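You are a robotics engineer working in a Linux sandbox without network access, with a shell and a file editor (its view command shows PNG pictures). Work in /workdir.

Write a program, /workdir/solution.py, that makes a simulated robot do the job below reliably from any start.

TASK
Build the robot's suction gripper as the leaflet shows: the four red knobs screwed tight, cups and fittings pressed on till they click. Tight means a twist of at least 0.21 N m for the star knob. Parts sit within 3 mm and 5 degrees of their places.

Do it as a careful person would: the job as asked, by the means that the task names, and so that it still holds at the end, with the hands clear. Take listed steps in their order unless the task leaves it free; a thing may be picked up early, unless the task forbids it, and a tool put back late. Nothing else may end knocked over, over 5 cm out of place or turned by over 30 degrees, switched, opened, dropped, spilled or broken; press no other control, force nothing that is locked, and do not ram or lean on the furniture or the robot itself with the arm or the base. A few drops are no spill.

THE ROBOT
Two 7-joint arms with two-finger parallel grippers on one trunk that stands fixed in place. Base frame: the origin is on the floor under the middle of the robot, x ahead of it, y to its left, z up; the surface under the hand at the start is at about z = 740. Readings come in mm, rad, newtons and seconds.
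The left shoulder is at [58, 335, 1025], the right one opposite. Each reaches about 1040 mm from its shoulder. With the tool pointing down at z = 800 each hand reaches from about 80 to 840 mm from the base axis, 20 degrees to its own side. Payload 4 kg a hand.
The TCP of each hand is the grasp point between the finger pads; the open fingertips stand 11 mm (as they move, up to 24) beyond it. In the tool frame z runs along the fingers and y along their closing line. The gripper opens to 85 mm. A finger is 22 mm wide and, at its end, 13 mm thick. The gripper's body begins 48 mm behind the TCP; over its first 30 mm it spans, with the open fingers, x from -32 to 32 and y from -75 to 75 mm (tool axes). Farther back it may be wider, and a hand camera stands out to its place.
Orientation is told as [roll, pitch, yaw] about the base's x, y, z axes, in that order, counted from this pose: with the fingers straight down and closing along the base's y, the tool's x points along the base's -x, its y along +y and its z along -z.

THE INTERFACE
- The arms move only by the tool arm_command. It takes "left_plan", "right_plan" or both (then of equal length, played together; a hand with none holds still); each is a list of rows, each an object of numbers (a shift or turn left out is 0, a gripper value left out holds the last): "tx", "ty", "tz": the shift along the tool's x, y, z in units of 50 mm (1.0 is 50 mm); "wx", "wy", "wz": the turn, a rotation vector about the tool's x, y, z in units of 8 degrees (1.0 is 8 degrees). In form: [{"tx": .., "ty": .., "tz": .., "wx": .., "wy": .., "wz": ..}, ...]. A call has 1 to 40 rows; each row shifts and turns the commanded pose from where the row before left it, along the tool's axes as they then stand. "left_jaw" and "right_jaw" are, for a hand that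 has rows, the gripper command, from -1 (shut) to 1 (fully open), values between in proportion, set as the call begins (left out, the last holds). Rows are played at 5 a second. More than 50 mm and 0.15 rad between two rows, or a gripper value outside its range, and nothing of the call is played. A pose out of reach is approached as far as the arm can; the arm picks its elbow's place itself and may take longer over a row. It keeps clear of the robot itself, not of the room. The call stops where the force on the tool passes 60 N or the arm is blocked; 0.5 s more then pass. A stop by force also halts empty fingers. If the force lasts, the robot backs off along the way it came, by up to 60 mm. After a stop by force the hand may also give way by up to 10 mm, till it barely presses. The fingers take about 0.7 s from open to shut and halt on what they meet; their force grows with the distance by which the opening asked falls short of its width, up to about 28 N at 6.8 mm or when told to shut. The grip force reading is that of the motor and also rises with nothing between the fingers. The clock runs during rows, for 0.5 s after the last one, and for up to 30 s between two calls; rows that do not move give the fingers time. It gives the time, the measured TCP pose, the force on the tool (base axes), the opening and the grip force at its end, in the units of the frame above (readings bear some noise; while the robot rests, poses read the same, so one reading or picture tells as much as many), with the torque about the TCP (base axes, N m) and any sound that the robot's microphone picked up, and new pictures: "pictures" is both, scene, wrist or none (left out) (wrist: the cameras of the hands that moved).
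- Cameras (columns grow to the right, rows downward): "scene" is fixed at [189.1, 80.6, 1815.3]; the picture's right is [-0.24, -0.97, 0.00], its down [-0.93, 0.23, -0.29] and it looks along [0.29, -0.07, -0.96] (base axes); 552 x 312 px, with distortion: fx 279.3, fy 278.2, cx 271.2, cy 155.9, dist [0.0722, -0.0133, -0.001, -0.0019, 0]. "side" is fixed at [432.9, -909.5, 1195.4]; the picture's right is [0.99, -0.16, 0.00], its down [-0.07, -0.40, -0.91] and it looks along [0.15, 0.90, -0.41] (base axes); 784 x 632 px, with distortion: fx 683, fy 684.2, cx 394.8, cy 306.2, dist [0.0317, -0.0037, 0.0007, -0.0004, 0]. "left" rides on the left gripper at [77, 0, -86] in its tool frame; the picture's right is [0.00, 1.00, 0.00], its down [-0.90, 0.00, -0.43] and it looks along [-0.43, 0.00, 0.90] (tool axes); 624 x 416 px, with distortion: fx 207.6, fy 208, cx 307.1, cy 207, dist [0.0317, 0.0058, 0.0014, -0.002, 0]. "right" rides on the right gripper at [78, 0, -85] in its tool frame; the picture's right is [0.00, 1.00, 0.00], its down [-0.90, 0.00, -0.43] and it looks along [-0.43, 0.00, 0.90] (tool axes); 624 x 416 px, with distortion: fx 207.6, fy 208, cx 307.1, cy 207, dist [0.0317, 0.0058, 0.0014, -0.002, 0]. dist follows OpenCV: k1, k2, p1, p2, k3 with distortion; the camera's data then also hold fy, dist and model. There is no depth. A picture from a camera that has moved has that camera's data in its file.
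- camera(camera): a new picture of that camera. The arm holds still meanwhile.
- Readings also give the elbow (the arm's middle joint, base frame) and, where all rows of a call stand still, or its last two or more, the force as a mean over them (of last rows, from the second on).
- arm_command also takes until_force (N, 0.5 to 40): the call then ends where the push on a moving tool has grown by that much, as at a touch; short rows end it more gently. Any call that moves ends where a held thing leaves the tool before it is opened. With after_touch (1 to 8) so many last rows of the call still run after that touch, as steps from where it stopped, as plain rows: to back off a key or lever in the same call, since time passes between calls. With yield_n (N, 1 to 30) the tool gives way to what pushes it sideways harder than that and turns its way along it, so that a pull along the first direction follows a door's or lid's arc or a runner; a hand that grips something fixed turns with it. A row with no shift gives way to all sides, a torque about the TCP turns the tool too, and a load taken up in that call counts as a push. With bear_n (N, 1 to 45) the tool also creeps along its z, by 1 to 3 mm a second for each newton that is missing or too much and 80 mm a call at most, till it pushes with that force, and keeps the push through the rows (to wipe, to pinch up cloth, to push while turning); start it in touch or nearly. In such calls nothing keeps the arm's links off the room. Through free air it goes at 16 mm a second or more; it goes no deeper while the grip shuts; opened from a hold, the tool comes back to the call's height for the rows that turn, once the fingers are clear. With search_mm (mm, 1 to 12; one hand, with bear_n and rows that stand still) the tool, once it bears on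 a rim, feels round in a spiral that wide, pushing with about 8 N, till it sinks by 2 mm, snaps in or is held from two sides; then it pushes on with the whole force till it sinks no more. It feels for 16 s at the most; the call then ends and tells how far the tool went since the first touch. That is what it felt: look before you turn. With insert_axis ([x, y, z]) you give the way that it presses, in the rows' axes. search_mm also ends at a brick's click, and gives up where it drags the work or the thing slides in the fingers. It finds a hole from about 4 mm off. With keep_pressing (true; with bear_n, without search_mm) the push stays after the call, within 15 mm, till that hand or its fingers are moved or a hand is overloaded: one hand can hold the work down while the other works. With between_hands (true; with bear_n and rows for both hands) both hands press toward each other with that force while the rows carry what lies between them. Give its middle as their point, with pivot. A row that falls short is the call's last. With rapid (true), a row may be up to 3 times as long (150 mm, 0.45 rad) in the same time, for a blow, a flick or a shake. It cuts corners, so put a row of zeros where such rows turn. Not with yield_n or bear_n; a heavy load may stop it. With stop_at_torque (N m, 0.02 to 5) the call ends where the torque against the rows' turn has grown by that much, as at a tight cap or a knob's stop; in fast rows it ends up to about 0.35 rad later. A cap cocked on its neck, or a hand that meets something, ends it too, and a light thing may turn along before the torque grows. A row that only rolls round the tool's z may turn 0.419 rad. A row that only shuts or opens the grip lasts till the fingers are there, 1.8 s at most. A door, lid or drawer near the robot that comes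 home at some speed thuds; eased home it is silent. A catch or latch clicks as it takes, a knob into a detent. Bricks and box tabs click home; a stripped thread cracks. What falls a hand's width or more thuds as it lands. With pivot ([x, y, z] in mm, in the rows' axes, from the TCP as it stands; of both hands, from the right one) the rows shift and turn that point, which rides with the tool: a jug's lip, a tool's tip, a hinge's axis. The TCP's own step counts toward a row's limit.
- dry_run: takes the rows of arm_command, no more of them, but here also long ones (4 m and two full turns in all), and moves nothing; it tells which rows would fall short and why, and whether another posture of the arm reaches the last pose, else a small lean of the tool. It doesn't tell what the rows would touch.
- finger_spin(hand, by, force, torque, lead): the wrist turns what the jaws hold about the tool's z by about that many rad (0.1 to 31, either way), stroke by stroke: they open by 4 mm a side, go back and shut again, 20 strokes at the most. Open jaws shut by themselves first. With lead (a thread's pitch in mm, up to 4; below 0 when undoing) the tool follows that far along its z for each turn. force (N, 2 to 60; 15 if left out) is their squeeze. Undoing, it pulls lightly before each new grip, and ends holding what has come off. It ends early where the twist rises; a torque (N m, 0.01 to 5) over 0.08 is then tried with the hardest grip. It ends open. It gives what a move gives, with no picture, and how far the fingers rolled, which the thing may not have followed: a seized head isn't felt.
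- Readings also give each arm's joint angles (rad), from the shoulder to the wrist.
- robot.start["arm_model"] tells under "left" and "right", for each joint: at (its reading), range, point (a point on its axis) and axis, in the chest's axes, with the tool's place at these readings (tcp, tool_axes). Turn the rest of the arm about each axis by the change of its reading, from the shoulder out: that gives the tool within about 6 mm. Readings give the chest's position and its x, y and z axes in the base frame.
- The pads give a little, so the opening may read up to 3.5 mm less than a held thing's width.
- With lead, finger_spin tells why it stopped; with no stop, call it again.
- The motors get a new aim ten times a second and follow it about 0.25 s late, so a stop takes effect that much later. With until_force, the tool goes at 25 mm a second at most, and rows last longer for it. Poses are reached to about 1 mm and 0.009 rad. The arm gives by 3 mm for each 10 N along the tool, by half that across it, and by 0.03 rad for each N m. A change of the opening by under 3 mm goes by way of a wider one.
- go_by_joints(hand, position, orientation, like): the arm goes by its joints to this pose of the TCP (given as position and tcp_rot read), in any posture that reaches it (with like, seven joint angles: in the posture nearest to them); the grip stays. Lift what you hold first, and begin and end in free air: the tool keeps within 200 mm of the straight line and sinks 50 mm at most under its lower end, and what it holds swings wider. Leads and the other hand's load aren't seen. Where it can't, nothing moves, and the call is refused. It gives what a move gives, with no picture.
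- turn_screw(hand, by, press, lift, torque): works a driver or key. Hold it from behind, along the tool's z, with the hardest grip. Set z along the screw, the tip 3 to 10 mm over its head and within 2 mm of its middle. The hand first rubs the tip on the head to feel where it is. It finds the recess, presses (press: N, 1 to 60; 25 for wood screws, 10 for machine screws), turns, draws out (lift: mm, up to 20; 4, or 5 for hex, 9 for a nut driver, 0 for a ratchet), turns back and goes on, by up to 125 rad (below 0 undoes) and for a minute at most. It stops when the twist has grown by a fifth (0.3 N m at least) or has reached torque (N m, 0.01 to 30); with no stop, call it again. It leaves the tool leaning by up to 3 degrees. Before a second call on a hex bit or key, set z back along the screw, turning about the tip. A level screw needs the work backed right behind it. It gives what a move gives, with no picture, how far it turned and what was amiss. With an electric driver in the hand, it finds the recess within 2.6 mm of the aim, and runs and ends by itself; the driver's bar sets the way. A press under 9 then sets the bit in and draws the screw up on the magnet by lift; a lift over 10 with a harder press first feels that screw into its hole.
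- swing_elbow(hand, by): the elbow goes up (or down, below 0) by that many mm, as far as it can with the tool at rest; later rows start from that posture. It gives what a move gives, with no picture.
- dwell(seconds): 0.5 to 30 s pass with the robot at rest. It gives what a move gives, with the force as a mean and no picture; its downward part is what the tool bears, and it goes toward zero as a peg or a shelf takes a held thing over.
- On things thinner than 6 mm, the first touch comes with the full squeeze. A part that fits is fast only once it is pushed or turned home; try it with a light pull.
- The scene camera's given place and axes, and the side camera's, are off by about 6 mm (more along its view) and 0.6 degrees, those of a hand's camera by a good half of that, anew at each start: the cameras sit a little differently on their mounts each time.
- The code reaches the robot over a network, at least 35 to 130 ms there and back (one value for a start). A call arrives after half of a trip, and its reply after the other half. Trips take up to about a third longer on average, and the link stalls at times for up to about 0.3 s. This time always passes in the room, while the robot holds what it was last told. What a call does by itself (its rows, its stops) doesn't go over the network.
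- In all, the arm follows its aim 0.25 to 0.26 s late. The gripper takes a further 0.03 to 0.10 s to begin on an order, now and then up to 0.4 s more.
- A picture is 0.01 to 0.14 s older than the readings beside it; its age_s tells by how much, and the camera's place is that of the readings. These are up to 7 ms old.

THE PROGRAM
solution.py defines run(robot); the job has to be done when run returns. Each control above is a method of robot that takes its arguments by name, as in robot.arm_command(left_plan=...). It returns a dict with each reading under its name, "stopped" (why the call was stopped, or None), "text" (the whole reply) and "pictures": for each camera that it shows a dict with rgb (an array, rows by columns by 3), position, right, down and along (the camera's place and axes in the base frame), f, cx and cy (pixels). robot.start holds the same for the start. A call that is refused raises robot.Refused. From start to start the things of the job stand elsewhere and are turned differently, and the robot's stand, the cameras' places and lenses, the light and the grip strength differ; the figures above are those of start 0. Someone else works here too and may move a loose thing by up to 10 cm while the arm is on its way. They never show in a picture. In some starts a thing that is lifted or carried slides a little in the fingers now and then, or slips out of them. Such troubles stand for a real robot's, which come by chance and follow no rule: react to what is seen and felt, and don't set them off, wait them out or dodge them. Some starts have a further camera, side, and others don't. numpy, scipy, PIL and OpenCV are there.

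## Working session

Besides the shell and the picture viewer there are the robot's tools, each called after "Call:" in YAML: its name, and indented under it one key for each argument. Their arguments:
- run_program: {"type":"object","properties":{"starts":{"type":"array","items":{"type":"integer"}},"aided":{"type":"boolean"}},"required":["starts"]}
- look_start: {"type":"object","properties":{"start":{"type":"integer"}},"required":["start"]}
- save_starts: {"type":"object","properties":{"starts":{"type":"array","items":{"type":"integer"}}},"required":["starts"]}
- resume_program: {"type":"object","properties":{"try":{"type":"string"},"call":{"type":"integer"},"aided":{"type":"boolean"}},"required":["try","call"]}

Start 0 reads:
time: 0.0
left_position: [484.9, 245.3, 1065.7]
left_tcp_rot: [0.0, 0.0, 0.0]
left_contact_force: [0.3, -0.7, 0.2]
left_torque: [0.03, -0.01, 0.02]
left_grip_width: 85.2
left_grasp_force: 0.1
left_joint angles: [-0.351, 0.407, -0.824, 1.421, 0.297, 1.443, 2.672]
left_elbow: [209.5, 390.5, 1411.2]
right_position: [436.0, -146.5, 1088.6]
right_tcp_rot: [0.0, 0.0, 0.0]
right_contact_force: [0.0, -0.8, -1.0]
right_torque: [-0.01, 0.05, 0.02]
right_grip_width: 85.3
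right_grasp_force: 0.1
right_joint angles: [-0.033, 0.326, -0.691, 1.407, 0.206, 1.482, 2.491]
right_elbow: [191.1, -347.2, 1425.2]
chest position: [0.0, 0.0, 1024.7]
chest axes: [[1.0, -0.0002, 0.0], [0.0002, 1.0, 0.0], [0.0, 0.0, 1.0]]
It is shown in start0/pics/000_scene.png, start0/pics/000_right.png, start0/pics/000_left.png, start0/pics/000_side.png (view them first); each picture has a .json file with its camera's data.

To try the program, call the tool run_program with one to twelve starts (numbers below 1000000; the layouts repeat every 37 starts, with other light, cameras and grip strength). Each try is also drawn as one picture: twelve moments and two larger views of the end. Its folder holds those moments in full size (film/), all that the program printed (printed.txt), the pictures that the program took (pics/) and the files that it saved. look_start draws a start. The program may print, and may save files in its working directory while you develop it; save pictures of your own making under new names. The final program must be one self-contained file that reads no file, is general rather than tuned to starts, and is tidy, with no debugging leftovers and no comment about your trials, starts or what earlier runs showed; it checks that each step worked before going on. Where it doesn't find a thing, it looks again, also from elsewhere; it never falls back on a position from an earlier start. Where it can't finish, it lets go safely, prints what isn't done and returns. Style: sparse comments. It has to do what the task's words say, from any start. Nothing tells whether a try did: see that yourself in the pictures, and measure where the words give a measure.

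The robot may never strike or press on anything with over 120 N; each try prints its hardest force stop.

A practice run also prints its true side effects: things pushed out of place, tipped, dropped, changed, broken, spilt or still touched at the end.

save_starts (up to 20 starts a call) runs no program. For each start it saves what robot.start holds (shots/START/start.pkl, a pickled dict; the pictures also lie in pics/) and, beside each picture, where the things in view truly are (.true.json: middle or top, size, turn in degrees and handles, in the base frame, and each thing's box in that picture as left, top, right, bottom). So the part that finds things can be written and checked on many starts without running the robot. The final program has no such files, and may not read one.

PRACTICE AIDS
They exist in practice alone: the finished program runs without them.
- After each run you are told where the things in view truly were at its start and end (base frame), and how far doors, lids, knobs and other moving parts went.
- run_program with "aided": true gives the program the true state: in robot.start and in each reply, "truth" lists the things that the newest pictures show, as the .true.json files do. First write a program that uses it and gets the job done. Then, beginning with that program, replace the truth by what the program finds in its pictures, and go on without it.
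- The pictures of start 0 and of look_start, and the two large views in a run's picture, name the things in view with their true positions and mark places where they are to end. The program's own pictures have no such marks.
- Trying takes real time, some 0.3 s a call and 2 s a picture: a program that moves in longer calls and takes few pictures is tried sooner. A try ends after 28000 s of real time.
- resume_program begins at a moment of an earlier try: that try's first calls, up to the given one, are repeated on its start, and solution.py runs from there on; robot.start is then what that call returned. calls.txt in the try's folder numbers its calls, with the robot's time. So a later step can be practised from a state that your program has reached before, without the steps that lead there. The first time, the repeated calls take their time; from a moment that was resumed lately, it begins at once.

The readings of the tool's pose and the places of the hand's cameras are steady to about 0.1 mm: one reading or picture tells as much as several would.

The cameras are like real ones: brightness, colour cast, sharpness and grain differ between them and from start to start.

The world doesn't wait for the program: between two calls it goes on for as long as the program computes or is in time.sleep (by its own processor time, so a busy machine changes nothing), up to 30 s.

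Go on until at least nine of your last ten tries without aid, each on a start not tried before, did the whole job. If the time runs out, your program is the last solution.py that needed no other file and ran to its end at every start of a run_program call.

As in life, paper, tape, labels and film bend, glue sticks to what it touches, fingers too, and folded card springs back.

```bash
cd /workdir; ls -laR . | head -50; cat start0/pics/*.json; nproc; free -g; python3 -c "import cv2,scipy,numpy;print(cv2.__version__,scipy.__version__,numpy.__version__)"
```

```text
.:
total 16
drwxr-xr-x  4 agent agent 4096 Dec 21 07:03 .
drwxr-xr-x 22 root  root  4096 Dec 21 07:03 ..
drwxr-xr-x  2 agent agent 4096 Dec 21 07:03 pics
drwxr-xr-x  3 agent agent 4096 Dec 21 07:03 start0

./pics:
total 8
drwxr-xr-x 2 agent agent 4096 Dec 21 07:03 .
drwxr-xr-x 4 agent agent 4096 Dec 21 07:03 ..

./start0:
total 12
drwxr-xr-x 3 agent agent 4096 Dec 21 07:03 .
drwxr-xr-x 4 agent agent 4096 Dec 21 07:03 ..
drwxr-xr-x 2 agent agent 4096 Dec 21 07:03 pics

./start0/pics:
total 1556
drwxr-xr-x 2 agent agent   4096 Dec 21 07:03 .
drwxr-xr-x 3 agent agent   4096 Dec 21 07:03 ..
-rw-r--r-- 1 agent agent    267 Jan  1  1970 000_left.json
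-rw-r--r-- 1 agent agent 332172 Jan  1  1970 000_left.png
-rw-r--r-- 1 agent agent    270 Jan  1  1970 000_right.json
-rw-r--r-- 1 agent agent 340166 Jan  1  1970 000_right.png
-rw-r--r-- 1 agent agent    274 Jan  1  1970 000_scene.json
-rw-r--r-- 1 agent agent 250964 Jan  1  1970 000_scene.png
-rw-r--r-- 1 agent agent    276 Jan  1  1970 000_side.json
-rw-r--r-- 1 agent agent 631479 Jan  1  1970 000_side.png
{"position": [406.9, 245.7, 1151.6], "right": [0.0002, 1.0, 0.0002], "down": [0.9025, -0.0002, 0.4308], "along": [0.4308, 0.0, -0.9025], "f": 207.6, "cx": 307.1, "cy": 207.0, "fy": 208.0, "dist": [0.0317, 0.0058, 0.0014, -0.002, 0], "model": "radial", "age_s": 0.045}{"position": [357.7, -146.5, 1173.1], "right": [0.0003, 1.0, -0.0], "down": [0.9026, -0.0003, 0.4306], "along": [0.4306, -0.0001, -0.9026], "f": 207.6, "cx": 307.1, "cy": 207.0, "fy": 208.0, "dist": [0.0317, 0.0058, 0.0014, -0.002, 0], "model": "radial", "age_s": 0.028}{"position": [189.1, 80.6, 1815.3], "right": [-0.2439, -0.9698, 0.0], "down": [-0.9267, 0.2331, -0.2947], "along": [0.2858, -0.0719, -0.9556], "f": 279.3, "cx": 271.2, "cy": 155.9, "fy": 278.2, "dist": [0.0722, -0.0133, -0.001, -0.0019, 0], "model": "radial", "age_s": 0.07}{"position": [432.9, -909.5, 1195.4], "right": [0.9871, -0.1598, 0.0], "down": [-0.0655, -0.4043, -0.9123], "along": [0.1458, 0.9005, -0.4096], "f": 683.0, "cx": 394.8, "cy": 306.2, "fy": 684.2, "dist": [0.0317, -0.0037, 0.0007, -0.0004, 0], "model": "radial", "age_s": 0.057}2
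               total        used        free      shared  buff/cache   available
Mem:               3           0           3           0           0           3
Swap:              0           0           0
4.12.0 1.16.1 2.3.5
```

View /workdir/start0/pics/000_scene.png

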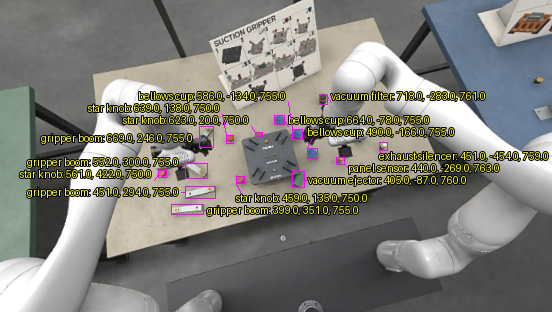

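View /workdir/start0/pics/000_right.png

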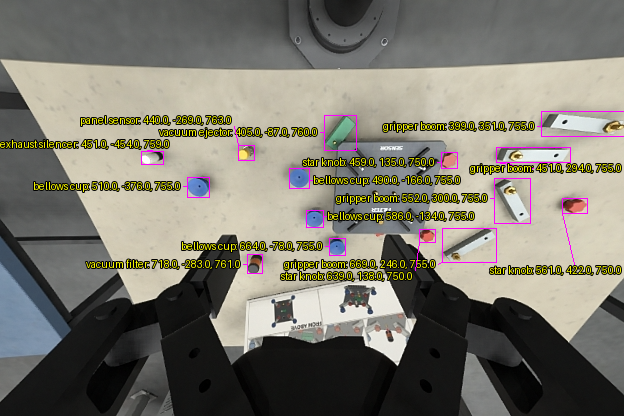

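View /workdir/start0/pics/000_left.png

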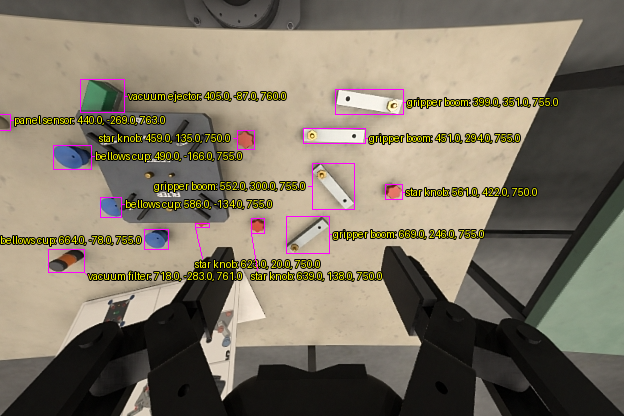

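View /workdir/start0/pics/000_side.png

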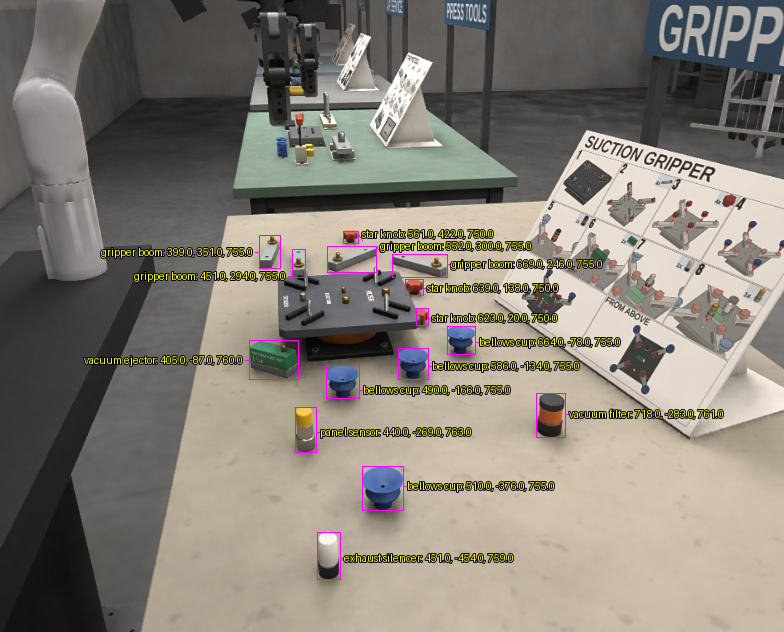

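Call:
save_starts:
  starts: [0,1,2,3,4,5,6,7,8,9,10,11,12,13,14,15,16,17,18,19]

```text
shots/0: start.pkl, pics/000_scene.true.json, pics/000_right.true.json, pics/000_left.true.json, pics/000_side.true.json
shots/1: start.pkl, pics/000_scene.true.json, pics/000_right.true.json, pics/000_left.true.json, pics/000_side.true.json
shots/2: start.pkl, pics/000_scene.true.json, pics/000_right.true.json, pics/000_left.true.json, pics/000_side.true.json
shots/3: start.pkl, pics/000_scene.true.json, pics/000_right.true.json, pics/000_left.true.json, pics/000_side.true.json
shots/4: start.pkl, pics/000_scene.true.json, pics/000_right.true.json, pics/000_left.true.json, pics/000_side.true.json
shots/5: start.pkl, pics/000_scene.true.json, pics/000_right.true.json, pics/000_left.true.json, pics/000_side.true.json
shots/6: start.pkl, pics/000_scene.true.json, pics/000_right.true.json, pics/000_left.true.json, pics/000_side.true.json
shots/7: start.pkl, pics/000_scene.true.json, pics/000_right.true.json, pics/000_left.true.json, pics/000_side.true.json
shots/8: start.pkl, pics/000_scene.true.json, pics/000_right.true.json, pics/000_left.true.json, pics/000_side.true.json
shots/9: start.pkl, pics/000_scene.true.json, pics/000_right.true.json, pics/000_left.true.json, pics/000_side.true.json
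shots/10: start.pkl, pics/000_scene.true.json, pics/000_right.true.json, pics/000_left.true.json, pics/000_side.true.json
shots/11: start.pkl, pics/000_scene.true.json, pics/000_right.true.json, pics/000_left.true.json, pics/000_side.true.json
shots/12: start.pkl, pics/000_scene.true.json, pics/000_right.true.json, pics/000_left.true.json, pics/000_side.true.json
shots/13: start.pkl, pics/000_scene.true.json, pics/000_right.true.json, pics/000_left.true.json, pics/000_side.true.json
shots/14: start.pkl, pics/000_scene.true.json, pics/000_right.true.json, pics/000_left.true.json, pics/000_side.true.json
shots/15: start.pkl, pics/000_scene.true.json, pics/000_right.true.json, pics/000_left.true.json, pics/000_side.true.json
shots/16: start.pkl, pics/000_scene.true.json, pics/000_right.true.json, pics/000_left.true.json, pics/000_side.true.json
shots/17: start.pkl, pics/000_scene.true.json, pics/000_right.true.json, pics/000_left.true.json, pics/000_side.true.json
shots/18: start.pkl, pics/000_scene.true.json, pics/000_right.true.json, pics/000_left.true.json, pics/000_side.true.json
shots/19: start.pkl, pics/000_scene.true.json, pics/000_right.true.json, pics/000_left.true.json, pics/000_side.true.json
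```

Call:
save_starts:
  starts: [20,21,22,23,24,25,26,27,28,29,30,31,32,33,34,35,36]

```text
shots/20: start.pkl, pics/000_scene.true.json, pics/000_right.true.json, pics/000_left.true.json, pics/000_side.true.json
shots/21: start.pkl, pics/000_scene.true.json, pics/000_right.true.json, pics/000_left.true.json, pics/000_side.true.json
shots/22: start.pkl, pics/000_scene.true.json, pics/000_right.true.json, pics/000_left.true.json, pics/000_side.true.json
shots/23: start.pkl, pics/000_scene.true.json, pics/000_right.true.json, pics/000_left.true.json, pics/000_side.true.json
shots/24: start.pkl, pics/000_scene.true.json, pics/000_right.true.json, pics/000_left.true.json, pics/000_side.true.json
shots/25: start.pkl, pics/000_scene.true.json, pics/000_right.true.json, pics/000_left.true.json, pics/000_side.true.json
shots/26: start.pkl, pics/000_scene.true.json, pics/000_right.true.json, pics/000_left.true.json, pics/000_side.true.json
shots/27: start.pkl, pics/000_scene.true.json, pics/000_right.true.json, pics/000_left.true.json, pics/000_side.true.json
shots/28: start.pkl, pics/000_scene.true.json, pics/000_right.true.json, pics/000_left.true.json, pics/000_side.true.json
shots/29: start.pkl, pics/000_scene.true.json, pics/000_right.true.json, pics/000_left.true.json, pics/000_side.true.json
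shots/30: start.pkl, pics/000_scene.true.json, pics/000_right.true.json, pics/000_left.true.json, pics/000_side.true.json
shots/31: start.pkl, pics/000_scene.true.json, pics/000_right.true.json, pics/000_left.true.json, pics/000_side.true.json
shots/32: start.pkl, pics/000_scene.true.json, pics/000_right.true.json, pics/000_left.true.json, pics/000_side.true.json
shots/33: start.pkl, pics/000_scene.true.json, pics/000_right.true.json, pics/000_left.true.json, pics/000_side.true.json
shots/34: start.pkl, pics/000_scene.true.json, pics/000_right.true.json, pics/000_left.true.json, pics/000_side.true.json
shots/35: start.pkl, pics/000_scene.true.json, pics/000_right.true.json, pics/000_left.true.json, pics/000_side.true.json
shots/36: start.pkl, pics/000_scene.true.json, pics/000_right.true.json, pics/000_left.true.json, pics/000_side.true.json
```

```bash
cd /workdir; ls shots/0 shots/0/pics; cat shots/0/pics/000_scene.true.json; echo; python3 -c "
import pickle
d=pickle.load(open('shots/0/start.pkl','rb'))
for k,v in d.items():
    if k=='pictures':
        for c,p in v.items(): print(c,{a:(b if a!='rgb' else b.shape) for a,b in p.items()})
    else: print(k,':',v)
"
```

```text
shots/0:
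pics
start.pkl

shots/0/pics:
000_left.json
000_left.png
000_left.true.json
000_right.json
000_right.png
000_right.true.json
000_scene.json
000_scene.png
000_scene.true.json
000_side.json
000_side.png
000_side.true.json
{"time_s": 0.0, "things": [{"name": "gripper boom", "centre": [399.0, 351.0, 755.0], "size": [110.0, 22.0, 31.0], "yaw": 82.0, "tilt": 0, "foot_top_z": [740.0, 771.0], "box": [171, 204, 203, 214]}, {"name": "gripper boom", "centre": [451.0, 294.0, 755.0], "size": [110.0, 22.0, 31.0], "yaw": -91.0, "tilt": 0, "foot_top_z": [740.0, 771.0], "box": [185, 186, 215, 198]}, {"name": "gripper boom", "centre": [552.0, 300.0, 755.0], "size": [110.0, 22.0, 31.0], "yaw": -139.0, "tilt": 0, "foot_top_z": [740.0, 771.0], "box": [185, 163, 207, 178]}, {"name": "gripper boom", "centre": [669.0, 246.0, 755.0], "size": [110.0, 22.0, 31.0], "yaw": -48.0, "tilt": 0, "foot_top_z": [740.0, 771.0], "box": [199, 126, 213, 147]}, {"name": "star knob", "centre": [459.0, 135.0, 750.0], "size": [28.0, 28.0, 20.0], "yaw": -123.0, "tilt": 0, "foot_top_z": [740.0, 760.0], "box": [236, 176, 244, 183]}, {"name": "bellows cup", "centre": [510.0, -376.0, 755.0], "size": [40.0, 40.0, 30.0], "yaw": 62.0, "tilt": 0, "foot_top_z": [740.0, 770.0]}, {"name": "star knob", "centre": [623.0, 20.0, 750.0], "size": [28.0, 28.0, 20.0], "yaw": -128.0, "tilt": 0, "foot_top_z": [740.0, 760.0], "box": [255, 132, 262, 136]}, {"name": "bellows cup", "centre": [490.0, -166.0, 755.0], "size": [40.0, 40.0, 30.0], "yaw": -5.0, "tilt": 0, "foot_top_z": [740.0, 770.0], "box": [307, 148, 317, 158]}, {"name": "star knob", "centre": [561.0, 422.0, 750.0], "size": [28.0, 28.0, 20.0], "yaw": -8.0, "tilt": 0, "foot_top_z": [740.0, 760.0], "box": [158, 170, 166, 177]}, {"name": "bellows cup", "centre": [664.0, -78.0, 755.0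], "size": [40.0, 40.0, 30.0], "yaw": -81.0, "tilt": 0, "foot_top_z": [740.0, 770.0], "box": [274, 115, 284, 124]}, {"name": "star knob", "centre": [639.0, 138.0, 750.0], "size": [28.0, 28.0, 20.0], "yaw": 114.0, "tilt": 0, "foot_top_z": [740.0, 760.0], "box": [226, 135, 233, 143]}, {"name": "bellows cup", "centre": [586.0, -134.0, 755.0], "size": [40.0, 40.0, 30.0], "yaw": 2.0, "tilt": 0, "foot_top_z": [740.0, 770.0], "box": [292, 129, 302, 139]}, {"name": "vacuum filter", "centre": [718.0, -283.0, 761.0], "size": [28.0, 28.0, 42.0], "yaw": -155.0, "tilt": 0, "foot_top_z": [740.0, 782.0], "box": [319, 94, 327, 104]}, {"name": "vacuum ejector", "centre": [405.0, -87.0, 760.0], "size": [60.0, 24.0, 41.0], "yaw": -37.0, "tilt": 0, "foot_top_z": [740.0, 781.0], "box": [292, 171, 304, 187]}, {"name": "exhaust silencer", "centre": [451.0, -454.0, 759.0], "size": [18.0, 18.0, 38.0], "yaw": 62.0, "tilt": 0, "foot_top_z": [740.0, 778.0], "box": [379, 142, 387, 150]}, {"name": "panel sensor", "centre": [440.0, -269.0, 763.0], "size": [21.0, 21.0, 47.0], "yaw": -15.0, "tilt": 0, "foot_top_z": [740.0, 787.0], "box": [336, 157, 344, 164]}]}
stopped : None
text : time: 0.0
left_position: [484.9, 245.3, 1065.7]
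left_tcp_rot: [0.0, 0.0, 0.0]
left_contact_force: [0.3, -0.7, 0.2]
left_torque: [0.03, -0.01, 0.02]
left_grip_width: 85.2
left_grasp_force: 0.1
left_joint angles: [-0.351, 0.407, -0.824, 1.421, 0.297, 1.443, 2.672]
left_elbow: [209.5, 390.5, 1411.2]
right_position: [436.0, -146.5, 1088.6]
right_tcp_rot: [0.0, 0.0, 0.0]
right_contact_force: [0.0, -0.8, -1.0]
right_torque: [-0.01, 0.05, 0.02]
right_grip_width: 85.3
right_grasp_force: 0.1
right_joint angles: [-0.033, 0.326, -0.691, 1.407, 0.206, 1.482, 2.491]
right_elbow: [191.1, -347.2, 1425.2]
chest position: [0.0, 0.0, 1024.7]
chest axes: [[1.0, -0.0002, 0.0], [0.0002, 1.0, 0.0], [0.0, 0.0, 1.0]]
time : 0.0
left_position : [484.9, 245.3, 1065.7]
left_tcp_rot : [0.0, 0.0, 0.0]
left_contact_force : [0.3, -0.7, 0.2]
left_torque : [0.03, -0.01, 0.02]
left_grip_width : 85.2
left_grasp_force : 0.1
left_joint angles : [-0.351, 0.407, -0.824, 1.421, 0.297, 1.443, 2.672]
left_elbow : [209.5, 390.5, 1411.2]
right_position : [436.0, -146.5, 1088.6]
right_tcp_rot : [0.0, 0.0, 0.0]
right_contact_force : [0.0, -0.8, -1.0]
right_torque : [-0.01, 0.05, 0.02]
right_grip_width : 85.3
right_grasp_force : 0.1
right_joint angles : [-0.033, 0.326, -0.691, 1.407, 0.206, 1.482, 2.491]
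right_elbow : [191.1, -347.2, 1425.2]
chest position : [0.0, 0.0, 1024.7]
chest axes : [[1.0, -0.0002, 0.0], [0.0002, 1.0, 0.0], [0.0, 0.0, 1.0]]
scene {'position': array([ 189.1,   80.6, 1815.3]), 'right': array([-0.2439, -0.9698,  0.    ]), 'down': array([-0.9267,  0.2331, -0.2947]), 'along': array([ 0.2858, -0.0719, -0.9556]), 'f': 279.3, 'cx': 271.2, 'cy': 155.9, 'fy': 278.2, 'dist': array([ 0.0722, -0.0133, -0.001 , -0.0019,  0.    ]), 'model': 'radial', 'age_s': 0.07, 'rgb': (312, 552, 3)}
right {'position': array([ 357.7, -146.5, 1173.1]), 'right': array([ 3.e-04,  1.e+00, -0.e+00]), 'down': array([ 9.026e-01, -3.000e-04,  4.306e-01]), 'along': array([ 4.306e-01, -1.000e-04, -9.026e-01]), 'f': 207.6, 'cx': 307.1, 'cy': 207.0, 'fy': 208.0, 'dist': array([ 0.0317,  0.0058,  0.0014, -0.002 ,  0.    ]), 'model': 'radial', 'age_s': 0.028, 'rgb': (416, 624, 3)}
left {'position': array([ 406.9,  245.7, 1151.6]), 'right': array([2.e-04, 1.e+00, 2.e-04]), 'down': array([ 9.025e-01, -2.000e-04,  4.308e-01]), 'along': array([ 0.4308,  0.    , -0.9025]), 'f': 207.6, 'cx': 307.1, 'cy': 207.0, 'fy': 208.0, 'dist': array([ 0.0317,  0.0058,  0.0014, -0.002 ,  0.    ]), 'model': 'radial', 'age_s': 0.045, 'rgb': (416, 624, 3)}
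side {'position': array([ 432.9, -909.5, 1195.4]), 'right': array([ 0.9871, -0.1598,  0.    ]), 'down': array([-0.0655, -0.4043, -0.9123]), 'along': array([ 0.1458,  0.9005, -0.4096]), 'f': 683.0, 'cx': 394.8, 'cy': 306.2, 'fy': 684.2, 'dist': array([ 0.0317, -0.0037,  0.0007, -0.0004,  0.    ]), 'model': 'radial', 'age_s': 0.057, 'rgb': (632, 784, 3)}
arm_model : {'left': {'at': [-0.35029, 0.40579, -0.82327, 1.42, 0.29618, 1.44321, 2.6721], 'range': [[-3.05433, 3.05433], [-2.19911, 2.19911], [-3.05433, 3.05433], [0.03491, 2.53073], [-3.05433, 3.05433], [-2.04204, 2.04204], [-3.05433, 3.05433]], 'point': [[60.0, 330.0, -128.4], [58.2, 335.0, 0.0], [134.0, 369.5, 193.3], [209.4, 392.5, 388.4], [391.3, 293.4, 363.8], [484.9, 245.7, 350.3], [484.8, 245.5, 182.8]], 'axis': [[0.0, 0.0, -1.0], [-0.3431, 0.9393, 0.0], [0.3708, 0.1355, 0.9188], [0.3997, 0.8697, -0.2895], [0.8845, -0.4489, -0.1272], [0.4525, 0.8918, 0.0], [0.0001, 0.0, -1.0]], 'slides': [False, False, False, False, False, False, False], 'tcp': [484.8, 245.5, 40.8], 'tool_axes': [[-1.0, 0.0002, -0.0001], [0.0002, 1.0, 0.0], [0.0001, 0.0, -1.0]]}, 'right': {'at': [-0.03299, 0.32603, -0.69098, 1.40726, 0.20647, 1.48144, 2.49111], 'range': [[-3.05433, 3.05433], [-2.19911, 2.19911], [-3.05433, 3.05433], [0.03491, 2.53073], [-3.05433, 3.05433], [-2.04204, 2.04204], [-3.05433, 3.05433]], 'point': [[60.0, -330.0, -128.4], [59.8, -335.4, 0.0], [126.9, -344.0, 199.3], [190.6, -341.1, 399.9], [352.1, -210.4, 382.6], [436.0, -146.4, 373.2], [435.9, -146.3, 205.7]], 'axis': [[0.0, 0.0, 1.0], [0.0329, 0.9995, 0.0], [-0.32, 0.0105, -0.9473], [-0.578, 0.7901, 0.2041], [-0.7927, -0.603, 0.0892], [-0.6054, 0.7959, -0.0001], [-0.0001, 0.0001, 1.0]], 'slides': [False, False, False, False, False, False, False], 'tcp': [435.9, -146.3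, 63.7], 'tool_axes': [[-1.0, 0.0002, -0.0001], [0.0002, 1.0, -0.0001], [0.0001, -0.0001, -1.0]]}}
```

```bash
cd /workdir; mkdir -p v; python3 -c "
import pickle,cv2,numpy as np
ims=[]
for s in range(37):
    d=pickle.load(open(f'shots/{s}/start.pkl','rb'))
    print(s,{c:p['rgb'].shape[:2] for c,p in d['pictures'].items()}, d['left_position'],d['right_position'],d['left_tcp_rot'],d['right_tcp_rot'],d['chest position'])
    im=d['pictures']['scene']['rgb'][:,:,::-1].copy()
    im=cv2.resize(im,(552,312))
    cv2.putText(im,str(s),(5,25),0,0.9,(0,255,255),2)
    ims.append(im)
for k in range(3):
    a=ims[k*12:k*12+12]
    cv2.imwrite(f'v/scenes{k}.png',np.vstack([np.hstack(a[i*3:i*3+3]) for i in range(4)]))
d=pickle.load(open('shots/0/start.pkl','rb'))
im=d['pictures']['side']['rgb'][:,:,::-1]
cv2.imwrite('v/a.png',cv2.resize(im[120:440,480:784],None,fx=4,fy=4,interpolation=cv2.INTER_CUBIC))
cv2.imwrite('v/b.png',cv2.resize(im[220:420,230:500],None,fx=5,fy=5,interpolation=cv2.INTER_CUBIC))
"
```

```text
0 {'scene': (312, 552), 'right': (416, 624), 'left': (416, 624), 'side': (632, 784)} [484.9, 245.3, 1065.7] [436.0, -146.5, 1088.6] [0.0, 0.0, 0.0] [0.0, 0.0, 0.0] [0.0, 0.0, 1024.7]
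1 {'scene': (312, 552), 'right': (416, 624), 'left': (416, 624), 'side': (632, 784)} [389.9, 490.8, 1104.3] [371.5, 60.3, 992.1] [0.0, 0.0, 0.0] [0.0, 0.0, 0.0] [0.0, -0.0, 1024.7]
2 {'scene': (312, 552), 'right': (416, 624), 'left': (416, 624), 'side': (632, 784)} [374.2, 37.8, 1035.0] [451.2, -302.9, 1044.2] [-0.002, 0.0, 0.0] [0.0, 0.0, 0.0] [0.1, -0.1, 1024.9]
3 {'scene': (312, 552), 'right': (416, 624), 'left': (416, 624), 'side': (632, 784)} [462.4, 285.3, 1063.8] [452.3, -82.8, 1059.4] [0.0, 0.0, 0.0] [0.0, 0.0, 0.0] [0.2, -0.3, 1024.8]
4 {'scene': (312, 552), 'right': (416, 624), 'left': (416, 624), 'side': (632, 784)} [455.1, 65.7, 1115.6] [469.0, -274.8, 1090.7] [0.0, 0.0, 0.0] [0.0, -0.002, -0.002] [0.1, 0.2, 1024.8]
5 {'scene': (312, 552), 'right': (416, 624), 'left': (416, 624), 'side': (632, 784)} [433.7, 152.7, 1095.6] [433.0, -154.2, 1067.7] [0.0, 0.0, 0.0] [0.0, 0.0, 0.0] [0.1, -0.2, 1024.6]
6 {'scene': (312, 552), 'right': (416, 624), 'left': (416, 624), 'side': (632, 784)} [424.9, 175.9, 1071.5] [427.2, -169.9, 1078.1] [0.0, 0.0, 0.0] [0.0, 0.0, 0.0] [-0.2, -0.0, 1024.9]
7 {'scene': (312, 552), 'right': (416, 624), 'left': (416, 624), 'side': (632, 784)} [510.0, 187.8, 1048.9] [409.8, -208.9, 1115.5] [0.0, 0.0, 0.0] [0.002, -0.002, 0.0] [-0.1, 0.0, 1024.7]
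8 {'scene': (312, 552), 'right': (416, 624), 'left': (416, 624), 'side': (632, 784)} [485.9, 243.7, 1028.0] [516.0, -169.9, 1040.0] [0.0, 0.0, 0.0] [0.0, 0.0, 0.0] [0.0, -0.1, 1024.8]
9 {'scene': (312, 552), 'right': (416, 624), 'left': (416, 624), 'side': (632, 784)} [534.0, 393.4, 1030.4] [448.4, -101.4, 1042.6] [0.0, 0.0, 0.0] [0.0, 0.0, 0.0] [0.0, 0.1, 1024.8]
10 {'scene': (312, 552), 'right': (416, 624), 'left': (416, 624), 'side': (632, 784)} [446.3, 111.0, 1101.2] [481.6, -251.8, 1043.7] [0.0, 0.0, 0.0] [0.0, 0.0, -0.002] [-0.1, -0.2, 1024.8]
11 {'scene': (312, 552), 'right': (416, 624), 'left': (416, 624), 'side': (632, 784)} [416.1, 195.5, 1072.1] [479.9, -255.5, 1045.2] [0.0, -0.002, 0.0] [0.0, 0.0, 0.0] [0.2, -0.0, 1024.8]
12 {'scene': (312, 552), 'right': (416, 624), 'left': (416, 624), 'side': (632, 784)} [499.7, 213.3, 1060.8] [482.8, -249.9, 1029.1] [0.0, 0.0, 0.0] [0.0, 0.0, -0.002] [0.0, 0.1, 1024.6]
13 {'scene': (312, 552), 'right': (416, 624), 'left': (416, 624), 'side': (632, 784)} [415.5, 197.1, 1092.4] [404.1, -219.1, 1090.1] [0.0, 0.0, 0.0] [0.0, -0.002, 0.0] [-0.0, 0.0, 1024.7]
14 {'scene': (312, 552), 'right': (416, 624), 'left': (416, 624), 'side': (632, 784)} [495.8, 222.3, 1052.1] [437.2, -142.6, 1105.9] [0.0, 0.0, 0.0] [0.0, -0.004, -0.002] [-0.0, 0.1, 1024.9]
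15 {'scene': (312, 552), 'right': (416, 624), 'left': (416, 624), 'side': (632, 784)} [434.2, 151.8, 1087.5] [410.3, -207.3, 1098.5] [0.0, 0.0, 0.0] [0.0, 0.0, 0.0] [0.2, -0.1, 1024.9]
16 {'scene': (312, 552), 'right': (416, 624), 'left': (416, 624), 'side': (632, 784)} [444.8, 116.9, 1118.8] [472.8, -268.1, 1065.4] [0.0, 0.0, 0.0] [0.0, 0.0, -0.002] [0.2, 0.0, 1024.8]
17 {'scene': (312, 552), 'right': (416, 624), 'left': (416, 624), 'side': (632, 784)} [435.0, 149.4, 1058.2] [435.1, -149.3, 1095.0] [0.0, 0.0, 0.0] [0.0, 0.0, 0.0] [0.1, -0.1, 1024.7]
18 {'scene': (312, 552), 'right': (416, 624), 'left': (416, 624), 'side': (632, 784)} [451.0, 90.1, 1078.2] [457.9, -292.9, 1036.2] [0.0, 0.0, 0.0] [0.0, 0.0, -0.002] [0.0, -0.1, 1024.7]
19 {'scene': (312, 552), 'right': (416, 624), 'left': (416, 624), 'side': (632, 784)} [442.8, 123.7, 1091.6] [462.0, -286.4, 1043.7] [0.0, 0.0, 0.0] [0.0, 0.0, 0.0] [-0.1, -0.1, 1024.8]
20 {'scene': (312, 552), 'right': (416, 624), 'left': (416, 624), 'side': (632, 784)} [495.0, 223.9, 1045.8] [440.7, -130.9, 1079.1] [0.0, 0.0, 0.0] [0.0, 0.0, 0.0] [0.3, -0.1, 1025.0]
21 {'scene': (312, 552), 'right': (416, 624), 'left': (416, 624), 'side': (632, 784)} [469.2, 274.0, 1092.3] [434.8, -149.4, 1094.5] [0.002, 0.0, 0.0] [0.0, 0.0, 0.0] [0.0, -0.1, 1024.8]
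22 {'scene': (312, 552), 'right': (416, 624), 'left': (416, 624), 'side': (632, 784)} [424.6, 176.8, 1086.0] [480.8, -253.5, 1079.2] [0.0, 0.0, 0.0] [0.0, -0.002, 0.0] [-0.0, -0.0, 1024.8]
23 {'scene': (312, 552), 'right': (416, 624), 'left': (416, 624), 'side': (632, 784)} [459.3, 290.7, 1095.8] [514.8, -174.0, 1027.7] [0.0, -0.002, 0.0] [0.0, 0.0, 0.0] [-0.1, -0.0, 1025.0]
24 {'scene': (312, 552), 'right': (416, 624), 'left': (416, 624), 'side': (632, 784)} [476.1, 262.6, 1034.8] [449.6, -96.2, 1097.2] [0.0, -0.002, 0.0] [0.0, 0.0, 0.0] [-0.0, -0.0, 1024.6]
25 {'scene': (312, 552), 'right': (416, 624), 'left': (416, 624), 'side': (632, 784)} [441.4, 128.7, 1115.5] [443.3, -314.4, 1037.6] [0.0, 0.0, 0.0] [0.0, 0.0, -0.001] [-0.2, -0.1, 1024.9]
26 {'scene': (312, 552), 'right': (416, 624), 'left': (416, 624), 'side': (632, 784)} [469.4, 273.9, 1055.7] [528.4, -126.0, 1019.7] [0.0, 0.0, 0.0] [0.002, 0.0, 0.0] [0.0, -0.1, 1024.8]
27 {'scene': (312, 552), 'right': (416, 624), 'left': (416, 624), 'side': (632, 784)} [474.4, 265.2, 1049.4] [431.0, -160.9, 1110.2] [-0.004, 0.0, 0.0] [0.0, 0.0, 0.0] [-0.2, 0.0, 1024.8]
28 {'scene': (312, 552), 'right': (416, 624), 'left': (416, 624), 'side': (632, 784)} [431.8, 158.0, 1053.3] [433.9, -152.7, 1119.1] [0.0, 0.0, 0.0] [0.0, 0.0, 0.0] [0.0, -0.0, 1024.7]
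29 {'scene': (312, 552), 'right': (416, 624), 'left': (416, 624), 'side': (632, 784)} [411.0, 206.3, 1119.0] [435.0, -149.1, 1055.0] [0.0, 0.0, 0.0] [0.0, 0.0, 0.0] [-0.0, -0.1, 1024.9]
30 {'scene': (312, 552), 'right': (416, 624), 'left': (416, 624), 'side': (632, 784)} [409.5, 209.2, 1121.8] [487.7, -240.0, 1060.3] [0.0, 0.0, 0.0] [0.0, -0.002, -0.002] [-0.1, 0.1, 1024.9]
31 {'scene': (312, 552), 'right': (416, 624), 'left': (416, 624), 'side': (632, 784)} [489.4, 236.5, 1050.5] [494.0, -227.2, 1054.2] [0.0, 0.0, 0.0] [0.0, -0.002, -0.002] [0.1, -0.1, 1024.7]
32 {'scene': (312, 552), 'right': (416, 624), 'left': (416, 624), 'side': (632, 784)} [520.0, 158.2, 1019.9] [413.8, -200.7, 1081.3] [0.0, 0.0, 0.0] [0.0, 0.0, 0.0] [0.0, 0.1, 1024.8]
33 {'scene': (312, 552), 'right': (416, 624), 'left': (416, 624), 'side': (632, 784)} [376.2, -6.8, 1113.1] [340.3, -493.2, 1105.3] [0.0, 0.0, 0.0] [0.0, 0.0, 0.0] [0.0, -0.1, 1024.7]
34 {'scene': (312, 552), 'right': (416, 624), 'left': (416, 624), 'side': (632, 784)} [438.8, 137.1, 1094.6] [424.1, -177.6, 1120.1] [0.0, 0.0, 0.0] [0.0, 0.0, 0.0] [0.0, -0.0, 1024.6]
35 {'scene': (312, 552), 'right': (416, 624), 'left': (416, 624), 'side': (632, 784)} [539.4, 64.9, 1109.9] [406.3, -361.5, 1117.0] [0.0, 0.0, 0.0] [0.0, -0.002, -0.002] [0.2, 0.0, 1024.7]
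36 {'scene': (312, 552), 'right': (416, 624), 'left': (416, 624), 'side': (632, 784)} [519.8, 350.5, 1035.2] [440.6, -131.2, 1091.2] [0.0, -0.002, 0.0] [0.0, -0.002, -0.002] [-0.2, 0.0, 1024.9]
```

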